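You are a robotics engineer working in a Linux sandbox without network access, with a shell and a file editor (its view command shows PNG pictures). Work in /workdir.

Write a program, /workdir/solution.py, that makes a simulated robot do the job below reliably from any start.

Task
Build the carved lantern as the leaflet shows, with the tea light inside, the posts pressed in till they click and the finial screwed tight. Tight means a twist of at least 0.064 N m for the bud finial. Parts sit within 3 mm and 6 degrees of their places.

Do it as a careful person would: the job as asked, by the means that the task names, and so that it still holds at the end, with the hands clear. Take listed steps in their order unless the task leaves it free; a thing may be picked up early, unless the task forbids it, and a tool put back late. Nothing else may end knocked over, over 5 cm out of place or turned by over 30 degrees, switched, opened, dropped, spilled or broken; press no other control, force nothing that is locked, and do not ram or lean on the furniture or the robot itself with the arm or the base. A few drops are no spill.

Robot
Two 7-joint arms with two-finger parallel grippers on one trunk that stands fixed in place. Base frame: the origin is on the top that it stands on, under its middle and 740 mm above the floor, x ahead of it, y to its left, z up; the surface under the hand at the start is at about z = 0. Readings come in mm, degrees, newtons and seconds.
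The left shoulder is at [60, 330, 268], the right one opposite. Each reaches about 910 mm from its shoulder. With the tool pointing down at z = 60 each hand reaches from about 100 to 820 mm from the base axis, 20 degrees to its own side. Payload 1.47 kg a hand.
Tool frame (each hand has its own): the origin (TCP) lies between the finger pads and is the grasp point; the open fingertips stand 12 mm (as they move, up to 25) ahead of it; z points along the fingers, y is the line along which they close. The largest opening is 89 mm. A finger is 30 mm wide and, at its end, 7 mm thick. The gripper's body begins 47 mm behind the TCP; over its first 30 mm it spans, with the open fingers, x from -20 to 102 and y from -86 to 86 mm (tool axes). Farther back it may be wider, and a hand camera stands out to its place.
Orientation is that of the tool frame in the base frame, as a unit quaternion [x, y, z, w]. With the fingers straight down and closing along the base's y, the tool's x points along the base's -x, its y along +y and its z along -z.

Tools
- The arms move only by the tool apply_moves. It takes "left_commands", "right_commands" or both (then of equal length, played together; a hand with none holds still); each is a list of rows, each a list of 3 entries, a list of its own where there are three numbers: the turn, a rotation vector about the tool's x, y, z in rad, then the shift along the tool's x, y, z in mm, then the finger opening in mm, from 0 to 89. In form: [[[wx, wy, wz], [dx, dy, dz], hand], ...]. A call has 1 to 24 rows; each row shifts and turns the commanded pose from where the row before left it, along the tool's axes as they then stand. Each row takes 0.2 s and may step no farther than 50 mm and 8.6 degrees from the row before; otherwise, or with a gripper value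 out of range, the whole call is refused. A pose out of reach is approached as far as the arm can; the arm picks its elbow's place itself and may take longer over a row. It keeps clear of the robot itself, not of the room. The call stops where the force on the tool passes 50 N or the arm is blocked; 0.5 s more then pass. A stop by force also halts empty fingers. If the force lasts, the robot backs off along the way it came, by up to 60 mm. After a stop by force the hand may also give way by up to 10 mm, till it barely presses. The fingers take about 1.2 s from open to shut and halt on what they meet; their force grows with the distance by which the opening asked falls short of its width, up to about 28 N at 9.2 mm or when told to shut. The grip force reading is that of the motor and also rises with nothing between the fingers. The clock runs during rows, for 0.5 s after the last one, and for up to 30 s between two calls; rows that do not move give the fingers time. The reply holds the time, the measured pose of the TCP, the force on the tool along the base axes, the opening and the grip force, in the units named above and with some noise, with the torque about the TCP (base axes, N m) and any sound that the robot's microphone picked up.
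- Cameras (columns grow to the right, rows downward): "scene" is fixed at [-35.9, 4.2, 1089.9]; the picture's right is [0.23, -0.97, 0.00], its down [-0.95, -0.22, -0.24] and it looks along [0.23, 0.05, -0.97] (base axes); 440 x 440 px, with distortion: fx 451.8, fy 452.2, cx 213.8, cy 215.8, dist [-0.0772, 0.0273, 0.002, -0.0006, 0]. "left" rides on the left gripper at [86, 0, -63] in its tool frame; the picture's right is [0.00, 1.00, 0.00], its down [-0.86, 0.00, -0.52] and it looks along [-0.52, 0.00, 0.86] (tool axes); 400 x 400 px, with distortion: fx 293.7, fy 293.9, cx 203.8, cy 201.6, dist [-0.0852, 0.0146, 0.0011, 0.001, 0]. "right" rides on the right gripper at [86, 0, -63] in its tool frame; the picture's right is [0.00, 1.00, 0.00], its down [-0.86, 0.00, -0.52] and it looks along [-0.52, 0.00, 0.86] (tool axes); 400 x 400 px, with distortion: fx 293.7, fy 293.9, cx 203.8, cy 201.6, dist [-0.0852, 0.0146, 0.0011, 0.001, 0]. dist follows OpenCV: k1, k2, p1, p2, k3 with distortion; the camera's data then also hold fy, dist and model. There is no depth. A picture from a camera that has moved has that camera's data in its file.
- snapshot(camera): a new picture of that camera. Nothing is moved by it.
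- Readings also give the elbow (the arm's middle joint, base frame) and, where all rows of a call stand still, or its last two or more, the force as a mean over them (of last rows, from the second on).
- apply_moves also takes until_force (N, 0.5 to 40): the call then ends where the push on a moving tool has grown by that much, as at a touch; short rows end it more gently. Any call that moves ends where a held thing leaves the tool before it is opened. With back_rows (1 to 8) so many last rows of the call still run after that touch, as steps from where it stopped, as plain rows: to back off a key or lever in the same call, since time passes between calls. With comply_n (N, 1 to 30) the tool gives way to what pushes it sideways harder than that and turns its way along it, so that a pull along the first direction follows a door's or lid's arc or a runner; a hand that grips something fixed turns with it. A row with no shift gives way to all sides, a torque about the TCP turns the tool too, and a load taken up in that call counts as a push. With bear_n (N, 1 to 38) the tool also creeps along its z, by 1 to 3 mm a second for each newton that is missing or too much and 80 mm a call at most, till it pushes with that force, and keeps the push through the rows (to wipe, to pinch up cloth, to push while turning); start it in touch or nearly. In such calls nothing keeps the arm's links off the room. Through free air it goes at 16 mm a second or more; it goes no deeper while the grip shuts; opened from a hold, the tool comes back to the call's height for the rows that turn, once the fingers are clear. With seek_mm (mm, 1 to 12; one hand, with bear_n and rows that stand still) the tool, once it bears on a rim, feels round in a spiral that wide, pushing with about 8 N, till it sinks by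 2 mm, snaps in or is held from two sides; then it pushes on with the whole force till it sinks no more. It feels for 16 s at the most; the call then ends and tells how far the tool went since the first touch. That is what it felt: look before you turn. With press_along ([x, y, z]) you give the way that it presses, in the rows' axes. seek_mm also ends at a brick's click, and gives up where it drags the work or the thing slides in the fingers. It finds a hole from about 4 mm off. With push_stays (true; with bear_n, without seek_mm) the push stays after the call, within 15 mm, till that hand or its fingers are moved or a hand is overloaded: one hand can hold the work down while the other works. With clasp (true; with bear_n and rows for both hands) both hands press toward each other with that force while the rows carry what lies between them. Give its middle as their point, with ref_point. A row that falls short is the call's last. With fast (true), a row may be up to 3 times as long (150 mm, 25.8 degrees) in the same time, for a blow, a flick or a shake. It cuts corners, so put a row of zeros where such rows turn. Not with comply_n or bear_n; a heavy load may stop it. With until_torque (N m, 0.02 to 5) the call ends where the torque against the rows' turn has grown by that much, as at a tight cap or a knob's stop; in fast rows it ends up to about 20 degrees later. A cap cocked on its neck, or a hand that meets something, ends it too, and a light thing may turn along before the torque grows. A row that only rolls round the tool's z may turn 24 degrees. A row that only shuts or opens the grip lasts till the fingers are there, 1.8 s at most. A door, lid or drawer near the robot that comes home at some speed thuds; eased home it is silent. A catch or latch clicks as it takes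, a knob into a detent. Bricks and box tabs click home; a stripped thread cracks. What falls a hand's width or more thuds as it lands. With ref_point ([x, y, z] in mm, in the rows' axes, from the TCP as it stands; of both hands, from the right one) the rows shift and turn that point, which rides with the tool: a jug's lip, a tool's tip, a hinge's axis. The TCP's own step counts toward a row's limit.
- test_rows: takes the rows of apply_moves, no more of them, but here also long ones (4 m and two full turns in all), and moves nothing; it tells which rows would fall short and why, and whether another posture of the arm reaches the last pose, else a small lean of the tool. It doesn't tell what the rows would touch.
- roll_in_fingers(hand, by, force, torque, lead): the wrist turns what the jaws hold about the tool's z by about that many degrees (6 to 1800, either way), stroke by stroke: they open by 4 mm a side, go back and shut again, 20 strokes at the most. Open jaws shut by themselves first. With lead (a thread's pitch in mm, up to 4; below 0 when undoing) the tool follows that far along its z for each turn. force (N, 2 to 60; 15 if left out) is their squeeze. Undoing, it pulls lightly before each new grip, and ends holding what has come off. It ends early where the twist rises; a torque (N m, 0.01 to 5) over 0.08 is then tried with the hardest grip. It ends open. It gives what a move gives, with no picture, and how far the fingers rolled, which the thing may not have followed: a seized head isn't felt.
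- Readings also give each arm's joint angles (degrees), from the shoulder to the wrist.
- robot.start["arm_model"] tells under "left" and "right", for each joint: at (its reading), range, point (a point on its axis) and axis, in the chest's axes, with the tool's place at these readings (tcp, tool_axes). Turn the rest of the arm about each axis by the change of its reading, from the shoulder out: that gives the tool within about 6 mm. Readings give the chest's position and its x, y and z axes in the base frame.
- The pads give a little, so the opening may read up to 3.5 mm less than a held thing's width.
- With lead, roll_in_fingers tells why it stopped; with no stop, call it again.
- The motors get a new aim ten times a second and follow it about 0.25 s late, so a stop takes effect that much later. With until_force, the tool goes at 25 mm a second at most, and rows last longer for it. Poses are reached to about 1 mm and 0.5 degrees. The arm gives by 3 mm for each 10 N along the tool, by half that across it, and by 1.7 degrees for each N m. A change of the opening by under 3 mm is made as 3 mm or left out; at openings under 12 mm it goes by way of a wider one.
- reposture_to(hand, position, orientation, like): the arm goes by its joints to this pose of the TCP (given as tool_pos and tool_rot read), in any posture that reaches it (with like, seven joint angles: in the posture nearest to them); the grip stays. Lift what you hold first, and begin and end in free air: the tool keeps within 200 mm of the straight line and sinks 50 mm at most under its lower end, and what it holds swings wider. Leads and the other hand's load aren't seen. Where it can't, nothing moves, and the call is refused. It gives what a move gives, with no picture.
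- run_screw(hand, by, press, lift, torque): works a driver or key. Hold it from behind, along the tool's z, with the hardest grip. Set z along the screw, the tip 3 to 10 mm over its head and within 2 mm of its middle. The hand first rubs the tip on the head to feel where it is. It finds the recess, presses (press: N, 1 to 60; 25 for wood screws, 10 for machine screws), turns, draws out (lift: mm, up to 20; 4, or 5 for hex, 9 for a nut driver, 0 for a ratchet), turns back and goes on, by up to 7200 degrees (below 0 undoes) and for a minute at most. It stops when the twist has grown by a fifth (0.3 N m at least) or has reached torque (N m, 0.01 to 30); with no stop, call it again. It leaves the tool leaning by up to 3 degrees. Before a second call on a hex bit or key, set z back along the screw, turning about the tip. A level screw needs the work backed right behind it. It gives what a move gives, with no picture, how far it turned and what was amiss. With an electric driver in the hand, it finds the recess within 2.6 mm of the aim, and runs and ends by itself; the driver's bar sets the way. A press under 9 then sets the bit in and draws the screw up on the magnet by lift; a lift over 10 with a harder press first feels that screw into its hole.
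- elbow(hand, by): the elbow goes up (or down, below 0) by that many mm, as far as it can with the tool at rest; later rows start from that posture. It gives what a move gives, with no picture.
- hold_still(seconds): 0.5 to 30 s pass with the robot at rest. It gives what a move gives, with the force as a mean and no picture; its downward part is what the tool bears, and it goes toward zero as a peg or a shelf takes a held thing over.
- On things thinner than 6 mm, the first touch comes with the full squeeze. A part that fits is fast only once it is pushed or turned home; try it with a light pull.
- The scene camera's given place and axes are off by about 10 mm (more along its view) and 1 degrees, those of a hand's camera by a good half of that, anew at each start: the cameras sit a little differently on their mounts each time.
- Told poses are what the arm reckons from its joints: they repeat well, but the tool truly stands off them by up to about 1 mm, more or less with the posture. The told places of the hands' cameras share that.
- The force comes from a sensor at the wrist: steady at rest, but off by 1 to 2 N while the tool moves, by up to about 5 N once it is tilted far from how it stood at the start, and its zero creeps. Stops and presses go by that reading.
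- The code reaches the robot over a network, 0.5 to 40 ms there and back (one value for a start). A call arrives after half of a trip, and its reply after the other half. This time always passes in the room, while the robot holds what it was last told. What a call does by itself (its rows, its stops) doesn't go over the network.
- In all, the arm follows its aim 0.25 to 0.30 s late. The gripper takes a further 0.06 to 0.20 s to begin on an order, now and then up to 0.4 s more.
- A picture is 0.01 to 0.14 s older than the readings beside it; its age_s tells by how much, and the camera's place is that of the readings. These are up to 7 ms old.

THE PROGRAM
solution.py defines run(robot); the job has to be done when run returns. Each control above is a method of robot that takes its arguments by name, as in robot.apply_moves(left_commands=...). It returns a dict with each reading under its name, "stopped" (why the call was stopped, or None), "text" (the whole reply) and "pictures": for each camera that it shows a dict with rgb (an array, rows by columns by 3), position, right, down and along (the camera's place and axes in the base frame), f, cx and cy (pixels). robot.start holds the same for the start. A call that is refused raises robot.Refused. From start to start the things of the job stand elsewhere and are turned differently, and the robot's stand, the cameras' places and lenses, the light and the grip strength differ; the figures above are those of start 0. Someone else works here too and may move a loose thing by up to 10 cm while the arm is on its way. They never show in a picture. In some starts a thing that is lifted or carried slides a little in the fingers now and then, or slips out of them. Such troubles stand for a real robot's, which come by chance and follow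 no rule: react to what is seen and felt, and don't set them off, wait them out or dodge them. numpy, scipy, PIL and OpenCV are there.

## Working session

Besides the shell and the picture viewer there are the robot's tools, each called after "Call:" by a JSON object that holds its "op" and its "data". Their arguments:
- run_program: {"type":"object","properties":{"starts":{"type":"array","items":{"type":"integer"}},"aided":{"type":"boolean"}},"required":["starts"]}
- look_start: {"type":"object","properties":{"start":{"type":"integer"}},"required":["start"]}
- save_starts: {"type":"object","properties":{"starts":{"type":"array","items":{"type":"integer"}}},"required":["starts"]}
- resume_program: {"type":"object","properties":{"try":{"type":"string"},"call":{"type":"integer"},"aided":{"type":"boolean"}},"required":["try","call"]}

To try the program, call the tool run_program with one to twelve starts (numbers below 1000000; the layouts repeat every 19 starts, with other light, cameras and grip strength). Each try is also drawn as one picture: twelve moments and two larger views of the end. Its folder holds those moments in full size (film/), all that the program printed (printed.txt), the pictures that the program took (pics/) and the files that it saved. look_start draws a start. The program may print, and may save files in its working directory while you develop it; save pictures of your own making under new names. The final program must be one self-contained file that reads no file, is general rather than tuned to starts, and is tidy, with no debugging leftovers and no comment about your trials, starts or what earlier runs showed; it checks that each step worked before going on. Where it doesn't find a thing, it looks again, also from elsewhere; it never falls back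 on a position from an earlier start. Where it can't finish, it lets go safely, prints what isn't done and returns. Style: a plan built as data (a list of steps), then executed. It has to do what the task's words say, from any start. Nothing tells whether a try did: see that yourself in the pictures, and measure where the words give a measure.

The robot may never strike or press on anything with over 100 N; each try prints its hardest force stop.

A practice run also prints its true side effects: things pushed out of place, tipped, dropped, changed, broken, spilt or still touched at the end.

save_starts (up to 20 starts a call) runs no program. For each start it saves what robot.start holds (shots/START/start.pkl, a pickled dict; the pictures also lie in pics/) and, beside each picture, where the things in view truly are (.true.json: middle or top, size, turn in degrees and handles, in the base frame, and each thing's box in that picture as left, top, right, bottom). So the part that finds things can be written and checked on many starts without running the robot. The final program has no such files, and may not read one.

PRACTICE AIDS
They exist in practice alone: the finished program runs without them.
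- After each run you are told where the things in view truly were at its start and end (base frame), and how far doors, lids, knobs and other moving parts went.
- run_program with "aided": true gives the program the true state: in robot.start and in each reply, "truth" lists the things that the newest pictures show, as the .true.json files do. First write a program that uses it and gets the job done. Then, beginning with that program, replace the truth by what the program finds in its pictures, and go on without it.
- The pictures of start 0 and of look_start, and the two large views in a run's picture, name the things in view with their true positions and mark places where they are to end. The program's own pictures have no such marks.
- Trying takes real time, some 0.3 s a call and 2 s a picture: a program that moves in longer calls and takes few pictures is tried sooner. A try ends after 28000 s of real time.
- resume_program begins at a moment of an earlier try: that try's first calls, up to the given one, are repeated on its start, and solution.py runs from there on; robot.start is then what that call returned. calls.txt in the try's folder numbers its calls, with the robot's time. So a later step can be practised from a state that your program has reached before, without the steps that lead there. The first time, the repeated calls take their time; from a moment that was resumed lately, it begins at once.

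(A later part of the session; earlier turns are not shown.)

```bash
cd /workdir; ls; ls runs | tail -15; wc -l src/*; head -c 600 solution.py; tail -30 solution.py
```

```text
bak
dev
out
pics
runs
shots
solution.py
src
start0
029_start45
029_start47
029_start54
030_start57
030_start58
030_start60
030_start61
030_start63
030_start64
030_start66
030_start67
030_start69
030_start70
030_start73
030_start75
  121 src/a_head.py
  187 src/b_shapes.py
  193 src/c_view.py
  326 src/d_hand.py
  237 src/e_find.py
   64 src/f_calib.py
  176 src/g_bench.py
  399 src/h_job.py
  297 src/i_job.py
 2000 total
"""Build the carved lantern: cup, tea light, posts, panels, top frame, roof and finial.

Lengths are in mm, angles in degrees, forces in N. A pose is a 4 x 4 matrix.
"""
import contextlib
import functools
import itertools
import math
from collections import defaultdict, namedtuple

import cv2
import numpy as np
from scipy.optimize import least_squares
from scipy.spatial import ConvexHull
from scipy.spatial.transform import Rotation


class Failed(Exception):
    """A step did not work."""


class NoWay(Failed):
    """Neither hand has the room or the reach for something."""


class Short(Faile                k=count[hand]; count[hand]-=len(poses)
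                if k<len(poses):
                    count.pop(hand); budget[hand.load.name]-=1; k=max(k-1,0); poses=poses[:k+3]; rows=hand.rows(poses)[:24]
                    for r in rows[k:]: r[2]=min(89.0,hand.width+10)
                    hand.call('apply_moves',**{hand.side+'_commands':rows}); hand.aim=hand.tool
                    say(f'  drop {hand.load.name} at',poses[min(k+1,len(poses)-1)][:3,3].round()); hand.call('hold_still',seconds=1.0)
                    return play(hand,[hand.aim]*6)
            return play(hand,poses,**o)
        job.travel=travel; Hand.play=dropping
    loc=job.locate
    def locate(t,spot=None):
        k0=robot._k; _pickle.dump((job.things.index(t),spot,k0),open(f'loc_{robot._n}.pk','wb')); save_state(robot,job,'locate')
        try: loc(t,spot)
        finally:
            tr=[(q['centre'],q['tilt']) for q in robot.truth or [] if t.name.split()[-1] in q['name'] and 'leaflet' not in q['name']]
            say('  loc',t.name,'None' if t.pose is None else (carry(t.pose,(0,0,t.shape.edges[:,2].max()/2)).round().tolist(),round(lean_of(t.pose))),'true',tr[-1:] if not t.rack else '',robot._k-k0,'pics')
    job.locate=locate
    try:
        for n,step in list(enumerate(plan))[first:]:
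            robot.tag=f's{n} '+step.text[:22]; print('=====',n,step.text)
            try: carry_out(job,step)
            except Failed as e:
                if not (DROPS and ('tea light' in step.text or 'ready' in step.text)): raise
                say('SKIPPED',step.text,e); job.withdraw()
            job.busy.play([job.busy.aim]); save_state(robot,job,f'next {n+1}')
        say('BUILT',robot._n,'calls',round(_time.time()-t0),'s')
    except (Failed,robot.Refused) as e: say(f'STOPPED c{robot._n} {robot.tag}: {e}')
    except Exception: say(_tb.format_exc()[-900:])
    try: job.withdraw()
    finally: _sys.stdout=out; robot._log.flush()
```

Call:
{"op": "run_program", "data": {"starts": [76,77,78,79,80,81,82,83,84,85,86,87], "aided": true}}

```text
start 76: the program ran to its end; ended at 1231 s after 763 calls; force stops 0; side effects: none; picture: runs/031_start76/film.png
truly, at the start (base frame, mm): lantern base middle [181.0, 128.0, 13.0], turned -74.0 degrees; brass candle cup middle [329.0, 161.0, 9.0], turned 103.0 degrees; battery tea light middle [365.0, 75.0, 19.0], turned 83.0 degrees; pierced panel middle [181.0, -40.0, 57.0], turned -90.0 degrees; pierced panel middle [233.0, -40.0, 57.0], turned -90.0 degrees; pierced panel middle [285.0, -40.0, 57.0], turned -90.0 degrees; pierced panel middle [337.0, -40.0, 57.0], turned -90.0 degrees; top frame middle [302.0, -229.0, 7.0], turned 38.0 degrees; lantern roof middle [222.0, 464.0, 39.0], turned -112.0 degrees; grooved post middle [181.0, 260.0, 74.0], turned -90.0 degrees; grooved post middle [233.0, 260.0, 74.0], turned -90.0 degrees; grooved post middle [285.0, 260.0, 74.0], turned -90.0 degrees; grooved post middle [337.0, 260.0, 74.0], turned -90.0 degrees; bud finial middle [364.0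, 318.0, 15.0], turned 167.0 degrees; carved lantern leaflet middle [531.0, 106.0, 133.0], turned -89.0 degrees; round petal middle [369.0, 588.0, 10.0], turned 89.0 degrees
truly, at the end (base frame, mm): lantern base middle [181.0, 128.0, 13.0], turned -74.0 degrees; brass candle cup middle [180.0, 128.0, 29.0], turned 23.0 degrees; battery tea light middle [365.0, 75.0, 19.0], turned 83.0 degrees; pierced panel middle [181.0, -40.0, 57.0], turned -90.0 degrees; pierced panel middle [233.0, -40.0, 57.0], turned -90.0 degrees; pierced panel middle [285.0, -40.0, 57.0], turned -90.0 degrees; pierced panel middle [337.0, -40.0, 57.0], turned -90.0 degrees; top frame middle [302.0, -229.0, 7.0], turned 38.0 degrees; lantern roof middle [222.0, 464.0, 39.0], turned -112.0 degrees; grooved post middle [181.0, 260.0, 74.0], turned -90.0 degrees; grooved post middle [233.0, 260.0, 74.0], turned -90.0 degrees; grooved post middle [285.0, 260.0, 74.0], turned -90.0 degrees; grooved post middle [337.0, 260.0, 74.0], turned -90.0 degrees; bud finial middle [364.0, 318.0, 15.0], turned 167.0 degrees; chest piece middle [-65.0, -792.0, 12.0], turned -82.0 degrees; hip piece middle [-58.0, -672.0, 12.0], turned -96.0 degrees
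  drop cup at [251. 150. 214.]
! c126 s1 put the cup in the bas: the cup slipped out of the fingers
  loc cup ([336.0, 134.0, 9.0], 0) true [([337.0, 135.0, 9.0], 0)] 2 pics
  drop cup at [181. 128. 176.]
! c149 s1 put the cup in the bas: the cup slipped out of the fingers
  loc cup None true [([180.0, 128.0, 29.0], 0)] 20 pics
  loc cup None true [([180.0, 128.0, 29.0], 0)] 18 pics
! c327 s1 put the cup in the bas: the cup is nowhere to be seen
  loc cup None true [([180.0, 128.0, 29.0], 0)] 18 pics
! c412 s1 put the cup in the bas: the cup is nowhere to be seen
  loc cup None true [([180.0, 128.0, 29.0], 0)] 18 pics
! c497 s1 put the cup in the bas: the cup is nowhere to be seen
  loc cup None true [([180.0, 128.0, 29.0], 0)] 18 pics
! c582 s1 put the cup in the bas: the cup is nowhere to be seen
  loc cup None true [([180.0, 128.0, 29.0], 0)] 18 pics
! c668 s1 put the cup in the bas: the cup is nowhere to be seen
  loc cup None true [([180.0, 128.0, 29.0], 0)] 18 pics
STOPPED c754 s1 put the cup in the bas: the cup is nowhere to be seen

start 77: the program ran to its end; ended at 2174 s after 1274 calls; force stops 0; side effects: ln cup was dropped, not set down; ln frame was dropped, not set down; picture: runs/031_start77/film.png
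truly, at the start (base frame, mm): lantern base middle [247.0, 23.0, 13.0], turned 31.0 degrees; brass candle cup middle [388.0, 67.0, 9.0], turned 71.0 degrees; battery tea light middle [119.0, -81.0, 19.0], turned 2.0 degrees; pierced panel middle [231.0, -140.0, 57.0], turned -90.0 degrees; pierced panel middle [283.0, -140.0, 57.0], turned -90.0 degrees; pierced panel middle [335.0, -140.0, 57.0], turned -90.0 degrees; pierced panel middle [387.0, -140.0, 57.0], turned -90.0 degrees; top frame middle [217.0, -318.0, 7.0], turned -165.0 degrees; lantern roof middle [302.0, 308.0, 39.0], turned -92.0 degrees; grooved post middle [231.0, 160.0, 74.0], turned -90.0 degrees; grooved post middle [283.0, 160.0, 74.0], turned -90.0 degrees; grooved post middle [335.0, 160.0, 74.0], turned -90.0 degrees; grooved post middle [387.0, 160.0, 74.0], turned -90.0 degrees; bud finial middle [528.0, 303.0, 15.0], turned 155.0 degrees; carved lantern leaflet middle [551.0, 33.0, 133.0], turned -93.0 degrees; round petal middle [419.0, 488.0, 10.0], turned 89.0 degrees
truly, at the end (base frame, mm): lantern base middle [246.0, 24.0, 13.0], turned 31.0 degrees; brass candle cup middle [246.0, 23.0, 29.0], turned 123.0 degrees; battery tea light middle [100.0, 258.0, 19.0], turned 122.0 degrees; pierced panel middle [207.0, 0.0, 79.0], turned -59.0 degrees; top frame middle [246.0, 24.0, 141.0], turned 30.0 degrees; lantern roof middle [246.0, 24.0, 179.0], turned -61.0 degrees; grooved post middle [309.0, 8.0, 78.0], turned -59.0 degrees; grooved post middle [183.0, 39.0, 78.0], turned -149.0 degrees; grooved post middle [230.0, -40.0, 78.0], turned -149.0 degrees; bud finial middle [246.0, 24.0, 229.0], turned -131.0 degrees; hip piece middle [-8.0, -772.0, 12.0], turned -96.0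 degrees; upper tail piece middle [-13.0, -660.0, 12.0], turned -85.0 degrees; chest piece middle [-15.0, -892.0, 12.0], turned -82.0 degrees
a light at [246.  23. 116.]
! c226 s2 put the tea light in t: the tea light slipped out of the fingers
  loc tea light ([246.0, 24.0, 58.0], 6) true [([245.0, 23.0, 57.0], 0)] 3 pics
  drop tea light at [246.  23. 151.]
! c251 s2 put the tea light in t: the tea light slipped out of the fingers
  loc tea light ([99.0, 258.0, 19.0], 89) true [([100.0, 258.0, 19.0], 91)] 5 pics
! c269 s2 put the tea light in t: there is no way to carry the tea light
  loc finial ([538.0, 305.0, 15.0], 90) true [([538.0, 305.0, 14.0], 90)] 3 pics
! c324 s2 put the tea light in t: there is no way to carry the tea light
! c366 s2 put the tea light in t: there is no way to carry the tea light
! c406 s2 put the tea light in t: there is no way to carry the tea light
! c446 s2 put the tea light in t: there is no way to carry the tea light
SKIPPED put the tea light in the cup there is no way to carry the tea light
  drop finial at [503. 371. 217.]
! c513 s3 get the finial ready: the finial slipped out of the fingers
  loc finial ([532.0, 379.0, 15.0], 90) true [([533.0, 379.0, 14.0], 90)] 3 pics
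  drop finial at [450. 299. 323.]
! c540 s3 get the finial ready: the finial slipped out of the fingers
  loc finial ([471.0, 396.0, 15.0], 90) true [([472.0, 396.0, 14.0], 90)] 3 pics
  drop top frame at [ 287. -228.  215.]
! c863 s23 put the top frame on t: the top frame slipped out of the fingers
  loc top frame ([370.0, -274.0, 7.0], 0) true [([369.0, -275.0, 7.0], 0)] 2 pics
  drop top frame at [ 337. -204.  215.]
! c903 s23 put the top frame on t: the top frame slipped out of the fingers
  loc top frame ([332.0, -271.0, 7.0], 0) true [([332.0, -272.0, 7.0], 0)] 2 pics
! c926 s23 put the top frame on t: the top frame slipped out of the fingers
  loc top frame ([352.0, -275.0, 7.0], 0) true [([352.0, -276.0, 7.0], 0)] 2 pics
  drop roof at [254.  26. 262.]
! c974 s24 put the roof on the fr: the roof slipped out of the fingers
  loc roof ([260.0, 87.0, 90.0], 174) true [([270.0, 90.0, 187.0], 0)] 20 pics
! c1087 s24 put the roof on the fr: there is no way to take the roof
  loc roof ([270.0, 90.0, 187.0], 0) true [([270.0, 90.0, 187.0], 0)] 2 pics
  drop roof at [266.  91. 262.]
! c1170 s24 put the roof on the fr: the roof slipped out of the fingers
  loc roof ([268.0, 91.0, 187.0], 0) true [([268.0, 91.0, 187.0], 0)] 2 pics
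! c1203 s25 screw the finial on: the finial is not where it was
  loc finial ([532.0, 468.0, 23.0], 0) true [([532.0, 469.0, 23.0], 0)] 3 pics
BUILT 1265 calls 3232 s

start 78: the program ran to its end; ended at 3870 s after 1892 calls; force stops 0; side effects: ln frame was dropped, not set down; ln cup was dropped, not set down; ln roof was dropped, not set down; picture: runs/031_start78/film.png
truly, at the start (base frame, mm): lantern base middle [272.0, 55.0, 13.0], turned -81.0 degrees; brass candle cup middle [423.0, 84.0, 9.0], turned -39.0 degrees; pierced panel middle [231.0, -140.0, 57.0], turned -90.0 degrees; pierced panel middle [283.0, -140.0, 57.0], turned -90.0 degrees; pierced panel middle [335.0, -140.0, 57.0], turned -90.0 degrees; pierced panel middle [387.0, -140.0, 57.0], turned -90.0 degrees; top frame middle [269.0, -311.0, 7.0], turned 63.0 degrees; lantern roof middle [225.0, 281.0, 39.0], turned 164.0 degrees; grooved post middle [231.0, 160.0, 74.0], turned -90.0 degrees; grooved post middle [283.0, 160.0, 74.0], turned -90.0 degrees; grooved post middle [335.0, 160.0, 74.0], turned -90.0 degrees; grooved post middle [387.0, 160.0, 74.0], turned -90.0 degrees; bud finial middle [410.0, 374.0, 15.0], turned -63.0 degrees; carved lantern leaflet middle [583.0, 20.0, 133.0], turned -90.0 degrees; round petal middle [419.0, 488.0, 10.0], turned 89.0 degrees; round petal middle [354.0, 488.0, 10.0], turned -89.0 degrees
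truly, at the end (base frame, mm): lantern base middle [276.0, 54.0, 13.0], turned -81.0 degrees; battery tea light middle [508.0, 393.0, 19.0], turned -17.0 degrees; pierced panel middle [322.0, 61.0, 79.0], turned -81.0 degrees; pierced panel middle [283.0, 9.0, 79.0], turned -171.0 degrees; top frame middle [276.0, 54.0, 141.0], turned 8.0 degrees; lantern roof middle [276.0, 54.0, 179.0], turned -83.0 degrees; grooved post middle [328.0, 16.0, 78.0], turned -171.0 degrees; bud finial middle [276.0, 54.0, 229.0], turned -24.0 degrees; hip piece middle [-8.0, -772.0, 12.0], turned -96.0 degrees; upper tail piece middle [-13.0, -660.0, 12.0], turned -85.0 degrees; chest piece middle [-15.0, -892.0, 12.0], turned -82.0 degrees
. 178.]
! c178 s1 put the cup in the bas: the cup slipped out of the fingers
  loc cup ([271.0, 56.0, 29.0], 178) true [([272.0, 55.0, 29.0], 0)] 20 pics
  drop tea light at [128.  27. 223.]
! c352 s2 put the tea light in t: the tea light slipped out of the fingers
  loc tea light ([90.0, 22.0, 19.0], 0) true [([91.0, 22.0, 19.0], 0)] 2 pics
  drop tea light at [169.  23. 222.]
! c429 s2 put the tea light in t: the tea light slipped out of the fingers
  loc tea light ([19.0, 235.0, 19.0], 0) true [([21.0, 236.0, 19.0], 0)] 5 pics
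! c611 s2 put the tea light in t: the tea light does not go into its place
! c724 s2 put the tea light in t: the tea light does not go into its place
! c840 s2 put the tea light in t: the tea light does not go into its place
! c957 s2 put the tea light in t: the tea light does not go into its place
! c1074 s2 put the tea light in t: the tea light does not go into its place
SKIPPED put the tea light in the cup the tea light does not go into its place
  drop finial at [443. 321. 218.]
! c1227 s3 get the finial ready: the finial slipped out of the fingers
  loc finial ([305.0, 238.0, 15.0], 90) true [([304.0, 237.0, 14.0], 90)] 3 pics
  drop top frame at [257. -48. 215.]
! c1517 s23 put the top frame on t: the top frame slipped out of the fingers
  loc top frame ([297.0, -73.0, 21.0], 12) true [([296.0, -72.0, 21.0], 12)] 3 pics
  drop top frame at [343. -30. 231.]
! c1541 s23 put the top frame on t: the top frame slipped out of the fingers
  loc top frame ([309.0, -75.0, 21.0], 13) true [([308.0, -75.0, 21.0], 13)] 3 pics
  drop roof at [242. 178. 262.]
! c1603 s24 put the roof on the fr: the roof slipped out of the fingers
  loc roof ([218.0, 271.0, 39.0], 0) true [([218.0, 270.0, 39.0], 0)] 2 pics
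  drop roof at [325.  65. 262.]
! c1656 s24 put the roof on the fr: the roof slipped out of the fingers
  loc roof ([328.0, 72.0, 130.0], 179) true [([327.0, 72.0, 187.0], 0)] 3 pics
! c1688 s24 put the roof on the fr: the left arm has met something
! c1695 s24 put the roof on the fr: the roof is not where it was
  loc roof ([328.0, 72.0, 187.0], 0) true [([327.0, 72.0, 187.0], 0)] 3 pics
! c1745 s25 screw the finial on: the finial is not where it was
  loc finial ([442.0, 297.0, 15.0], 90) true [([440.0, 297.0, 14.0], 90)] 2 pics
  drop finial at [422. 286. 294.]
! c1780 s25 screw the finial on: the finial slipped out of the fingers
  loc finial ([371.0, 244.0, 15.0], 90) true [([371.0, 243.0, 14.0], 90)] 3 pics
BUILT 1883 calls 5805 s

start 79: the program ran to its end; ended at 334 s after 197 calls; force stops 0; side effects: none; picture: runs/031_start79/film.png
truly, at the start (base frame, mm): lantern base middle [277.0, 125.0, 13.0], turned -109.0 degrees; brass candle cup middle [422.0, 120.0, 9.0], turned -28.0 degrees; battery tea light middle [494.0, 148.0, 19.0], turned 104.0 degrees; pierced panel middle [281.0, -40.0, 57.0], turned -90.0 degrees; pierced panel middle [333.0, -40.0, 57.0], turned -90.0 degrees; pierced panel middle [385.0, -40.0, 57.0], turned -90.0 degrees; pierced panel middle [437.0, -40.0, 57.0], turned -90.0 degrees; top frame middle [429.0, -179.0, 7.0], turned 19.0 degrees; lantern roof middle [296.0, 413.0, 39.0], turned -118.0 degrees; grooved post middle [281.0, 260.0, 74.0], turned -90.0 degrees; grooved post middle [333.0, 260.0, 74.0], turned -90.0 degrees; grooved post middle [385.0, 260.0, 74.0], turned -90.0 degrees; grooved post middle [437.0, 260.0, 74.0], turned -90.0 degrees; bud finial middle [442.0, 479.0,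 15.0], turned -77.0 degrees; carved lantern leaflet middle [633.0, 120.0, 133.0], turned -90.0 degrees; round petal middle [404.0, 588.0, 10.0], turned -89.0 degrees
truly, at the end (base frame, mm): lantern base middle [277.0, 125.0, 13.0], turned -109.0 degrees; brass candle cup middle [276.0, 126.0, 29.0], turned -68.0 degrees; battery tea light middle [494.0, 148.0, 19.0], turned 104.0 degrees; pierced panel middle [281.0, -40.0, 57.0], turned -90.0 degrees; pierced panel middle [333.0, -40.0, 57.0], turned -90.0 degrees; pierced panel middle [385.0, -40.0, 57.0], turned -90.0 degrees; pierced panel middle [437.0, -40.0, 57.0], turned -90.0 degrees; top frame middle [429.0, -179.0, 7.0], turned 19.0 degrees; lantern roof middle [296.0, 413.0, 39.0], turned -118.0 degrees; grooved post middle [281.0, 260.0, 74.0], turned -90.0 degrees; grooved post middle [333.0, 260.0, 74.0], turned -90.0 degrees; grooved post middle [385.0, 260.0, 74.0], turned -90.0 degrees; grooved post middle [437.0, 260.0, 74.0], turned -90.0 degrees; bud finial middle [442.0, 479.0, 15.0], turned -77.0 degrees
  drop cup at [277. 125. 288.]
! c141 s1 put the cup in the bas: the cup slipped out of the fingers
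  loc cup ([276.0, 127.0, 28.0], 2) true [([276.0, 126.0, 29.0], 0)] 10 pics
e 1790, in fit
    hand, seat, left = self.bring(parts, fitting, self.lantern)
                       ~~~~~~~~~~^^^^^^^^^^^^^^^^^^^^^^^^^^^^^^
  File "solution.py", line 1779, in bring
    move = self.fetch([part for part in parts if part.seat is None], fitting,
                      self.vacant([before @ seat for seat in fitting.seats]))
  File "solution.py", line 1685, in fetch
    move = self.plan(parts, fitting, goals)
  File "solution.py", line 1445, in plan
    if (picks.min(axis=0) + ends.min(axis=0)).min() > AWKWARD and picks.min() < math.inf:
                            ~~~~~~~~^^^^^^^^
    return umr_minimum(a, axis, None, out, keepdims, initial, where)
ValueError: zero-size array to reduction operation minimum which has no identity

start 80: the program ran to its end; ended at 1913 s after 1232 calls; force stops 0; side effects: ln cup was dropped, not set down; ln frame was dropped, not set down; ln roof was dropped, not set down; picture: runs/031_start80/film.png
truly, at the start (base frame, mm): lantern base middle [309.0, -1.0, 13.0], turned -74.0 degrees; brass candle cup middle [357.0, 315.0, 9.0], turned -135.0 degrees; battery tea light middle [438.0, -24.0, 19.0], turned -123.0 degrees; pierced panel middle [231.0, -140.0, 57.0], turned -90.0 degrees; pierced panel middle [283.0, -140.0, 57.0], turned -90.0 degrees; pierced panel middle [335.0, -140.0, 57.0], turned -90.0 degrees; pierced panel middle [387.0, -140.0, 57.0], turned -90.0 degrees; top frame middle [362.0, -316.0, 7.0], turned -122.0 degrees; lantern roof middle [217.0, 291.0, 39.0], turned -100.0 degrees; grooved post middle [231.0, 160.0, 74.0], turned -90.0 degrees; grooved post middle [283.0, 160.0,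 74.0], turned -90.0 degrees; grooved post middle [335.0, 160.0, 74.0], turned -90.0 degrees; grooved post middle [387.0, 160.0, 74.0], turned -90.0 degrees; bud finial middle [437.0, 109.0, 15.0], turned 62.0 degrees; carved lantern leaflet middle [585.0, -62.0, 133.0], turned -90.0 degrees; round petal middle [419.0, 488.0, 10.0], turned 89.0 degrees
truly, at the end (base frame, mm): lantern base middle [307.0, 0.0, 13.0], turned -74.0 degrees; brass candle cup middle [307.0, 0.0, 29.0], turned -164.0 degrees; battery tea light middle [68.0, -37.0, 14.0], turned 140.0 degrees; pierced panel middle [351.0, 14.0, 79.0], turned -74.0 degrees; pierced panel middle [319.0, -44.0, 79.0], turned -164.0 degrees; pierced panel middle [263.0, -12.0, 79.0], turned 106.0 degrees; top frame middle [307.0, 0.0, 141.0], turned 16.0 degrees; lantern roof middle [261.0, 156.0, 47.0], turned 98.0 degrees; grooved post middle [364.0, -31.0, 78.0], turned -164.0 degrees; grooved post middle [275.0, -57.0, 78.0], turned -164.0 degrees; grooved post middle [250.0, 32.0, 78.0], turned -164.0 degrees; grooved post middle [339.0, 57.0, 78.0], turned -75.0 degrees; bud finial middle [494.0, 377.0, 23.0], turned 137.0 degrees; hip piece middle [-8.0, -772.0, 12.0], turned -96.0 degrees; upper tail piece middle [-13.0, -660.0, 12.0], turned -85.0 degrees; chest piece middle [-15.0, -892.0, 12.0], turned -82.0 degrees
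up at [386. 134. 214.]
! c173 s1 put the cup in the bas: the cup slipped out of the fingers
  loc cup ([429.0, 250.0, 9.0], 0) true [([428.0, 250.0, 9.0], 0)] 3 pics
  drop cup at [406. 149. 214.]
! c197 s1 put the cup in the bas: the cup slipped out of the fingers
  loc cup ([450.0, 195.0, 9.0], 0) true [([449.0, 194.0, 9.0], 0)] 3 pics
  drop tea light at [365. -15. 220.]
! c248 s2 put the tea light in t: the tea light slipped out of the fingers
  loc tea light ([444.0, 73.0, 19.0], 0) true [([444.0, 73.0, 19.0], 0)] 3 pics
  drop tea light at [310.  -1. 184.]
! c300 s2 put the tea light in t: the tea light slipped out of the fingers
  loc tea light ([69.0, -37.0, 14.0], 138) true [([68.0, -37.0, 14.0], 138)] 5 pics
! c369 s2 put the tea light in t: there is no way to carry the tea light
  loc finial ([412.0, 126.0, 15.0], 90) true [([412.0, 125.0, 14.0], 90)] 3 pics
! c431 s2 put the tea light in t: there is no way to carry the tea light
! c472 s2 put the tea light in t: there is no way to carry the tea light
! c507 s2 put the tea light in t: there is no way to carry the tea light
! c543 s2 put the tea light in t: there is no way to carry the tea light
SKIPPED put the tea light in the cup there is no way to carry the tea light
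  drop finial at [393. 279. 213.]
! c607 s3 get the finial ready: the finial slipped out of the fingers
  loc finial ([493.0, 378.0, 23.0], 0) true [([494.0, 377.0, 23.0], 0)] 2 pics
  drop top frame at [300. -91. 214.]
! c916 s23 put the top frame on t: the top frame slipped out of the fingers
  loc top frame ([347.0, -120.0, 30.0], 4) true [([348.0, -120.0, 29.0], 3)] 2 pics
  drop top frame at [287. -85. 216.]
! c939 s23 put the top frame on t: the top frame slipped out of the fingers
  loc top frame ([347.0, -127.0, 30.0], 3) true [([347.0, -128.0, 29.0], 3)] 2 pics
  drop roof at [253.  30. 266.]
! c983 s24 put the roof on the fr: the roof slipped out of the fingers
  loc roof ([265.0, 159.0, 45.0], 125) true [([261.0, 156.0, 47.0], 123)] 2 pics
! c1007 s24 put the roof on the fr: there is no way to take the roof
! c1043 s24 put the roof on the fr: there is no way to take the roof
! c1079 s24 put the roof on the fr: there is no way to take the roof
! c1115 s24 put the roof on the fr: there is no way to take the roof
! c1151 s24 put the roof on the fr: there is no way to take the roof
! c1187 s24 put the roof on the fr: there is no way to take the roof
STOPPED c1222 s24 put the roof on the fr: there is no way to take the roof

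start 81: the program ran to its end; ended at 434 s after 253 calls; force stops 0; side effects: none; picture: runs/031_start81/film.png
truly, at the start (base frame, mm): lantern base middle [228.0, -28.0, 13.0], turned 10.0 degrees; brass candle cup middle [453.0, -9.0, 9.0], turned 43.0 degrees; battery tea light middle [180.0, -179.0, 19.0], turned -76.0 degrees; pierced panel middle [281.0, -190.0, 57.0], turned -90.0 degrees; pierced panel middle [333.0, -190.0, 57.0], turned -90.0 degrees; pierced panel middle [385.0, -190.0, 57.0], turned -90.0 degrees; pierced panel middle [437.0, -190.0, 57.0], turned -90.0 degrees; top frame middle [221.0, -362.0, 7.0], turned -114.0 degrees; lantern roof middle [362.0, 250.0, 39.0], turned 63.0 degrees; grooved post middle [281.0, 110.0, 74.0], turned -90.0 degrees; grooved post middle [333.0, 110.0, 74.0], turned -90.0 degrees; grooved post middle [385.0, 110.0, 74.0], turned -90.0 degrees; grooved post middle [437.0, 110.0, 74.0], turned -90.0 degrees; bud finial middle [361.0, -66.0, 15.0], turned -17.0 degrees; carved lantern leaflet middle [614.0, -19.0, 133.0], turned -89.0 degrees; round petal middle [404.0, 438.0, 10.0], turned -89.0 degrees
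truly, at the end (base frame, mm): lantern base middle [228.0, -28.0, 13.0], turned 10.0 degrees; battery tea light middle [180.0, -179.0, 19.0], turned -76.0 degrees; pierced panel middle [281.0, -190.0, 57.0], turned -90.0 degrees; pierced panel middle [333.0, -190.0, 57.0], turned -90.0 degrees; pierced panel middle [385.0, -190.0, 57.0], turned -90.0 degrees; pierced panel middle [437.0, -190.0, 57.0], turned -90.0 degrees; top frame middle [221.0, -362.0, 7.0], turned -114.0 degrees; lantern roof middle [362.0, 250.0, 39.0], turned 63.0 degrees; grooved post middle [281.0, 110.0, 74.0], turned -90.0 degrees; grooved post middle [333.0, 110.0, 74.0], turned -90.0 degrees; grooved post middle [385.0, 110.0, 74.0], turned -90.0 degrees; grooved post middle [437.0, 110.0, 74.0], turned -90.0 degrees; bud finial middle [361.0, -66.0, 15.0], turned -17.0 degrees
  drop cup at [375. -29. 215.]
! c126 s1 put the cup in the bas: the cup slipped out of the fingers
  loc cup ([506.0, 24.0, 20.0], 31) true [([504.0, 23.0, 21.0], 146)] 6 pics
  drop cup at [227. -21. 134.]
! c195 s1 put the cup in the bas: the cup slipped out of the fingers
  loc cup ([229.0, -28.0, 28.0], 4) true [([227.0, -28.0, 29.0], 180)] 11 pics
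e 1790, in fit
    hand, seat, left = self.bring(parts, fitting, self.lantern)
                       ~~~~~~~~~~^^^^^^^^^^^^^^^^^^^^^^^^^^^^^^
  File "solution.py", line 1779, in bring
    move = self.fetch([part for part in parts if part.seat is None], fitting,
                      self.vacant([before @ seat for seat in fitting.seats]))
  File "solution.py", line 1685, in fetch
    move = self.plan(parts, fitting, goals)
  File "solution.py", line 1445, in plan
    if (picks.min(axis=0) + ends.min(axis=0)).min() > AWKWARD and picks.min() < math.inf:
                            ~~~~~~~~^^^^^^^^
    return umr_minimum(a, axis, None, out, keepdims, initial, where)
ValueError: zero-size array to reduction operation minimum which has no identity

start 82: the program ran to its end; ended at 603 s after 393 calls; force stops 0; side effects: none; picture: runs/031_start82/film.png
truly, at the start (base frame, mm): lantern base middle [272.0, 19.0, 13.0], turned -125.0 degrees; brass candle cup middle [416.0, 43.0, 9.0], turned 77.0 degrees; battery tea light middle [451.0, -68.0, 19.0], turned -179.0 degrees; pierced panel middle [231.0, -140.0, 57.0], turned -90.0 degrees; pierced panel middle [283.0, -140.0, 57.0], turned -90.0 degrees; pierced panel middle [335.0, -140.0, 57.0], turned -90.0 degrees; pierced panel middle [387.0, -140.0, 57.0], turned -90.0 degrees; top frame middle [432.0, -294.0, 7.0], turned -85.0 degrees; lantern roof middle [254.0, 346.0, 39.0], turned 52.0 degrees; grooved post middle [231.0, 160.0, 74.0], turned -90.0 degrees; grooved post middle [283.0, 160.0, 74.0], turned -90.0 degrees; grooved post middle [335.0, 160.0, 74.0], turned -90.0 degrees; grooved post middle [387.0, 160.0, 74.0], turned -90.0 degrees; bud finial middle [119.0,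 94.0, 15.0], turned 137.0 degrees; carved lantern leaflet middle [583.0, 20.0, 133.0], turned -90.0 degrees; round petal middle [419.0, 488.0, 10.0], turned 89.0 degrees
truly, at the end (base frame, mm): lantern base middle [272.0, 19.0, 13.0], turned -125.0 degrees; brass candle cup middle [358.0, 51.0, 25.0], turned 103.0 degrees; battery tea light middle [451.0, -68.0, 19.0], turned -179.0 degrees; pierced panel middle [231.0, -140.0, 57.0], turned -90.0 degrees; pierced panel middle [283.0, -140.0, 57.0], turned -90.0 degrees; pierced panel middle [335.0, -140.0, 57.0], turned -90.0 degrees; pierced panel middle [387.0, -140.0, 57.0], turned -90.0 degrees; top frame middle [432.0, -294.0, 7.0], turned -85.0 degrees; lantern roof middle [254.0, 346.0, 39.0], turned 52.0 degrees; grooved post middle [231.0, 160.0, 74.0], turned -90.0 degrees; grooved post middle [283.0, 160.0, 74.0], turned -90.0 degrees; grooved post middle [335.0, 160.0, 74.0], turned -90.0 degrees; grooved post middle [387.0, 160.0, 74.0], turned -90.0 degrees; bud finial middle [119.0, 94.0, 15.0], turned 137.0 degrees; hip piece middle [-8.0, -772.0, 12.0], turned -96.0 degrees; upper tail piece middle [-13.0, -660.0, 12.0], turned -85.0 degrees
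  drop cup at [340.  37. 214.]
! c134 s1 put the cup in the bas: the cup slipped out of the fingers
  loc cup ([354.0, 47.0, 25.0], 100) true [([358.0, 51.0, 25.0], 61)] 3 pics
! c159 s1 put the cup in the bas: there is no way to take the cup
  loc cup ([351.0, 44.0, 24.0], 92) true [([358.0, 51.0, 25.0], 61)] 3 pics
! c226 s1 put the cup in the bas: the cup is not where it was
  loc cup ([353.0, 45.0, 25.0], 95) true [([358.0, 51.0, 25.0], 61)] 3 pics
! c239 s1 put the cup in the bas: there is no way to take the cup
! c274 s1 put the cup in the bas: there is no way to take the cup
! c310 s1 put the cup in the bas: there is no way to take the cup
! c346 s1 put the cup in the bas: there is no way to take the cup
STOPPED c383 s1 put the cup in the bas: there is no way to take the cup

start 83: the program ran to its end; ended at 319 s after 189 calls; force stops 0; side effects: none; picture: runs/031_start83/film.png
truly, at the start (base frame, mm): lantern base middle [244.0, 18.0, 13.0], turned -91.0 degrees; brass candle cup middle [411.0, 61.0, 9.0], turned 94.0 degrees; battery tea light middle [433.0, -9.0, 19.0], turned 100.0 degrees; pierced panel middle [231.0, -140.0, 57.0], turned -90.0 degrees; pierced panel middle [283.0, -140.0, 57.0], turned -90.0 degrees; pierced panel middle [335.0, -140.0, 57.0], turned -90.0 degrees; pierced panel middle [387.0, -140.0, 57.0], turned -90.0 degrees; top frame middle [272.0, -317.0, 7.0], turned 17.0 degrees; lantern roof middle [278.0, 316.0, 39.0], turned 139.0 degrees; grooved post middle [231.0, 160.0, 74.0], turned -90.0 degrees; grooved post middle [283.0, 160.0, 74.0], turned -90.0 degrees; grooved post middle [335.0, 160.0, 74.0], turned -90.0 degrees; grooved post middle [387.0, 160.0, 74.0], turned -90.0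 degrees; bud finial middle [434.0, 254.0, 15.0], turned -38.0 degrees; carved lantern leaflet middle [583.0, 20.0, 133.0], turned -90.0 degrees
truly, at the end (base frame, mm): lantern base middle [244.0, 18.0, 13.0], turned -91.0 degrees; brass candle cup middle [244.0, 18.0, 29.0], turned 65.0 degrees; battery tea light middle [433.0, -9.0, 19.0], turned 100.0 degrees; pierced panel middle [231.0, -140.0, 57.0], turned -90.0 degrees; pierced panel middle [283.0, -140.0, 57.0], turned -90.0 degrees; pierced panel middle [335.0, -140.0, 57.0], turned -90.0 degrees; pierced panel middle [387.0, -140.0, 57.0], turned -90.0 degrees; top frame middle [272.0, -317.0, 7.0], turned 17.0 degrees; lantern roof middle [278.0, 316.0, 39.0], turned 139.0 degrees; grooved post middle [231.0, 160.0, 74.0], turned -90.0 degrees; grooved post middle [283.0, 160.0, 74.0], turned -90.0 degrees; grooved post middle [335.0, 160.0, 74.0], turned -90.0 degrees; grooved post middle [387.0, 160.0, 74.0], turned -90.0 degrees; bud finial middle [434.0, 254.0, 15.0], turned -38.0 degrees; hip piece middle [-8.0, -772.0, 12.0], turned -96.0 degrees; upper tail piece middle [-13.0, -660.0, 12.0], turned -85.0 degrees
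  drop cup at [244.  17. 100.]
! c152 s1 put the cup in the bas: the cup slipped out of the fingers
  loc cup ([244.0, 18.0, 29.0], 5) true [([244.0, 18.0, 29.0], 0)] 3 pics
e 1790, in fit
    hand, seat, left = self.bring(parts, fitting, self.lantern)
                       ~~~~~~~~~~^^^^^^^^^^^^^^^^^^^^^^^^^^^^^^
  File "solution.py", line 1779, in bring
    move = self.fetch([part for part in parts if part.seat is None], fitting,
                      self.vacant([before @ seat for seat in fitting.seats]))
  File "solution.py", line 1685, in fetch
    move = self.plan(parts, fitting, goals)
  File "solution.py", line 1445, in plan
    if (picks.min(axis=0) + ends.min(axis=0)).min() > AWKWARD and picks.min() < math.inf:
                            ~~~~~~~~^^^^^^^^
    return umr_minimum(a, axis, None, out, keepdims, initial, where)
ValueError: zero-size array to reduction operation minimum which has no identity

start 84: the program ran to its end; ended at 3242 s after 1697 calls; force stops 0; side effects: ln cup was dropped, not set down; ln frame was dropped, not set down; picture: runs/031_start84/film.png
truly, at the start (base frame, mm): lantern base middle [239.0, -116.0, 13.0], turned 148.0 degrees; brass candle cup middle [426.0, 95.0, 9.0], turned 119.0 degrees; battery tea light middle [340.0, -456.0, 19.0], turned -144.0 degrees; pierced panel middle [281.0, -290.0, 57.0], turned -90.0 degrees; pierced panel middle [333.0, -290.0, 57.0], turned -90.0 degrees; pierced panel middle [385.0, -290.0, 57.0], turned -90.0 degrees; pierced panel middle [437.0, -290.0, 57.0], turned -90.0 degrees; top frame middle [198.0, -440.0, 7.0], turned -26.0 degrees; lantern roof middle [249.0, 174.0, 39.0], turned -74.0 degrees; grooved post middle [281.0, 10.0, 74.0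], turned -90.0 degrees; grooved post middle [333.0, 10.0, 74.0], turned -90.0 degrees; grooved post middle [385.0, 10.0, 74.0], turned -90.0 degrees; grooved post middle [437.0, 10.0, 74.0], turned -90.0 degrees; bud finial middle [431.0, 217.0, 15.0], turned 12.0 degrees; carved lantern leaflet middle [633.0, -130.0, 133.0], turned -90.0 degrees
truly, at the end (base frame, mm): lantern base middle [242.0, -119.0, 13.0], turned 146.0 degrees; brass candle cup middle [241.0, -118.0, 29.0], turned 128.0 degrees; battery tea light middle [421.0, -450.0, 19.0], turned -79.0 degrees; pierced panel middle [204.0, -92.0, 79.0], turned -124.0 degrees; pierced panel middle [279.0, -145.0, 79.0], turned 56.0 degrees; pierced panel middle [215.0, -157.0, 79.0], turned -34.0 degrees; pierced panel middle [267.0, -80.0, 79.0], turned 146.0 degrees; top frame middle [275.0, -282.0, 25.0], turned -20.0 degrees; lantern roof middle [249.0, 174.0, 39.0], turned -74.0 degrees; grooved post middle [229.0, -55.0, 78.0], turned -124.0 degrees; grooved post middle [305.0, -106.0, 78.0], turned -125.0 degrees; grooved post middle [178.0, -131.0, 78.0], turned 146.0 degrees; grooved post middle [254.0, -182.0, 78.0], turned -124.0 degrees; bud finial middle [414.0, 413.0, 14.0], turned -141.0 degrees
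 ([281.0, -84.0, 35.0], 172) true [([282.0, -84.0, 35.0], 0)] 2 pics
  drop tea light at [ 331. -229.  219.]
! c261 s2 put the tea light in t: the tea light slipped out of the fingers
  loc tea light ([421.0, -139.0, 19.0], 91) true [([421.0, -139.0, 19.0], 91)] 2 pics
  drop tea light at [429.  66. 218.]
! c287 s2 put the tea light in t: the tea light slipped out of the fingers
  loc tea light ([522.0, 185.0, 19.0], 0) true [([521.0, 184.0, 19.0], 0)] 3 pics
! c416 s2 put the tea light in t: the tea light does not go into its place
! c528 s2 put the tea light in t: the tea light does not go into its place
! c639 s2 put the tea light in t: the tea light does not go into its place
! c751 s2 put the tea light in t: the tea light does not go into its place
! c865 s2 put the tea light in t: the tea light does not go into its place
SKIPPED put the tea light in the cup the tea light does not go into its place
! c1025 s3 get the finial ready: the finial is not where it was
  loc finial ([409.0, 309.0, 15.0], 90) true [([409.0, 308.0, 14.0], 90)] 3 pics
  drop finial at [486. 242. 213.]
! c1064 s3 get the finial ready: the finial slipped out of the fingers
  loc finial ([414.0, 413.0, 15.0], 90) true [([414.0, 413.0, 14.0], 90)] 6 pics
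! c1231 s15 slide the first panel : the panel is not where it was
! c1239 s15 slide the first panel : the panel is not where it was
! c1280 s17 slide the second panel: the panel is not where it was
! c1347 s19 slide the third panel : the panel is not where it was
! c1384 s21 slide the fourth panel: the panel is not where it was
! c1393 s21 slide the fourth panel: the panel is not where it was
  drop top frame at [ 231. -444.  218.]
! c1462 s23 put the top frame on t: the top frame slipped out of the fingers
  loc top frame ([227.0, -433.0, 7.0], 0) true [([226.0, -434.0, 7.0], 0)] 2 pics
  drop top frame at [ 286. -292.  218.]
! c1490 s23 put the top frame on t: the top frame slipped out of the fingers
  loc top frame ([275.0, -281.0, 25.0], 0) true [([275.0, -282.0, 25.0], 0)] 2 pics
! c1502 s23 put the top frame on t: there is no way to carry the top frame
! c1541 s23 put the top frame on t: there is no way to carry the top frame
! c1577 s23 put the top frame on t: there is no way to carry the top frame
! c1615 s23 put the top frame on t: there is no way to carry the top frame
! c1651 s23 put the top frame on t: there is no way to carry the top frame
STOPPED c1687 s23 put the top frame on t: there is no way to carry the top frame

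start 85: the program ran to its end; ended at 904 s after 542 calls; force stops 0; side effects: none; picture: runs/031_start85/film.png
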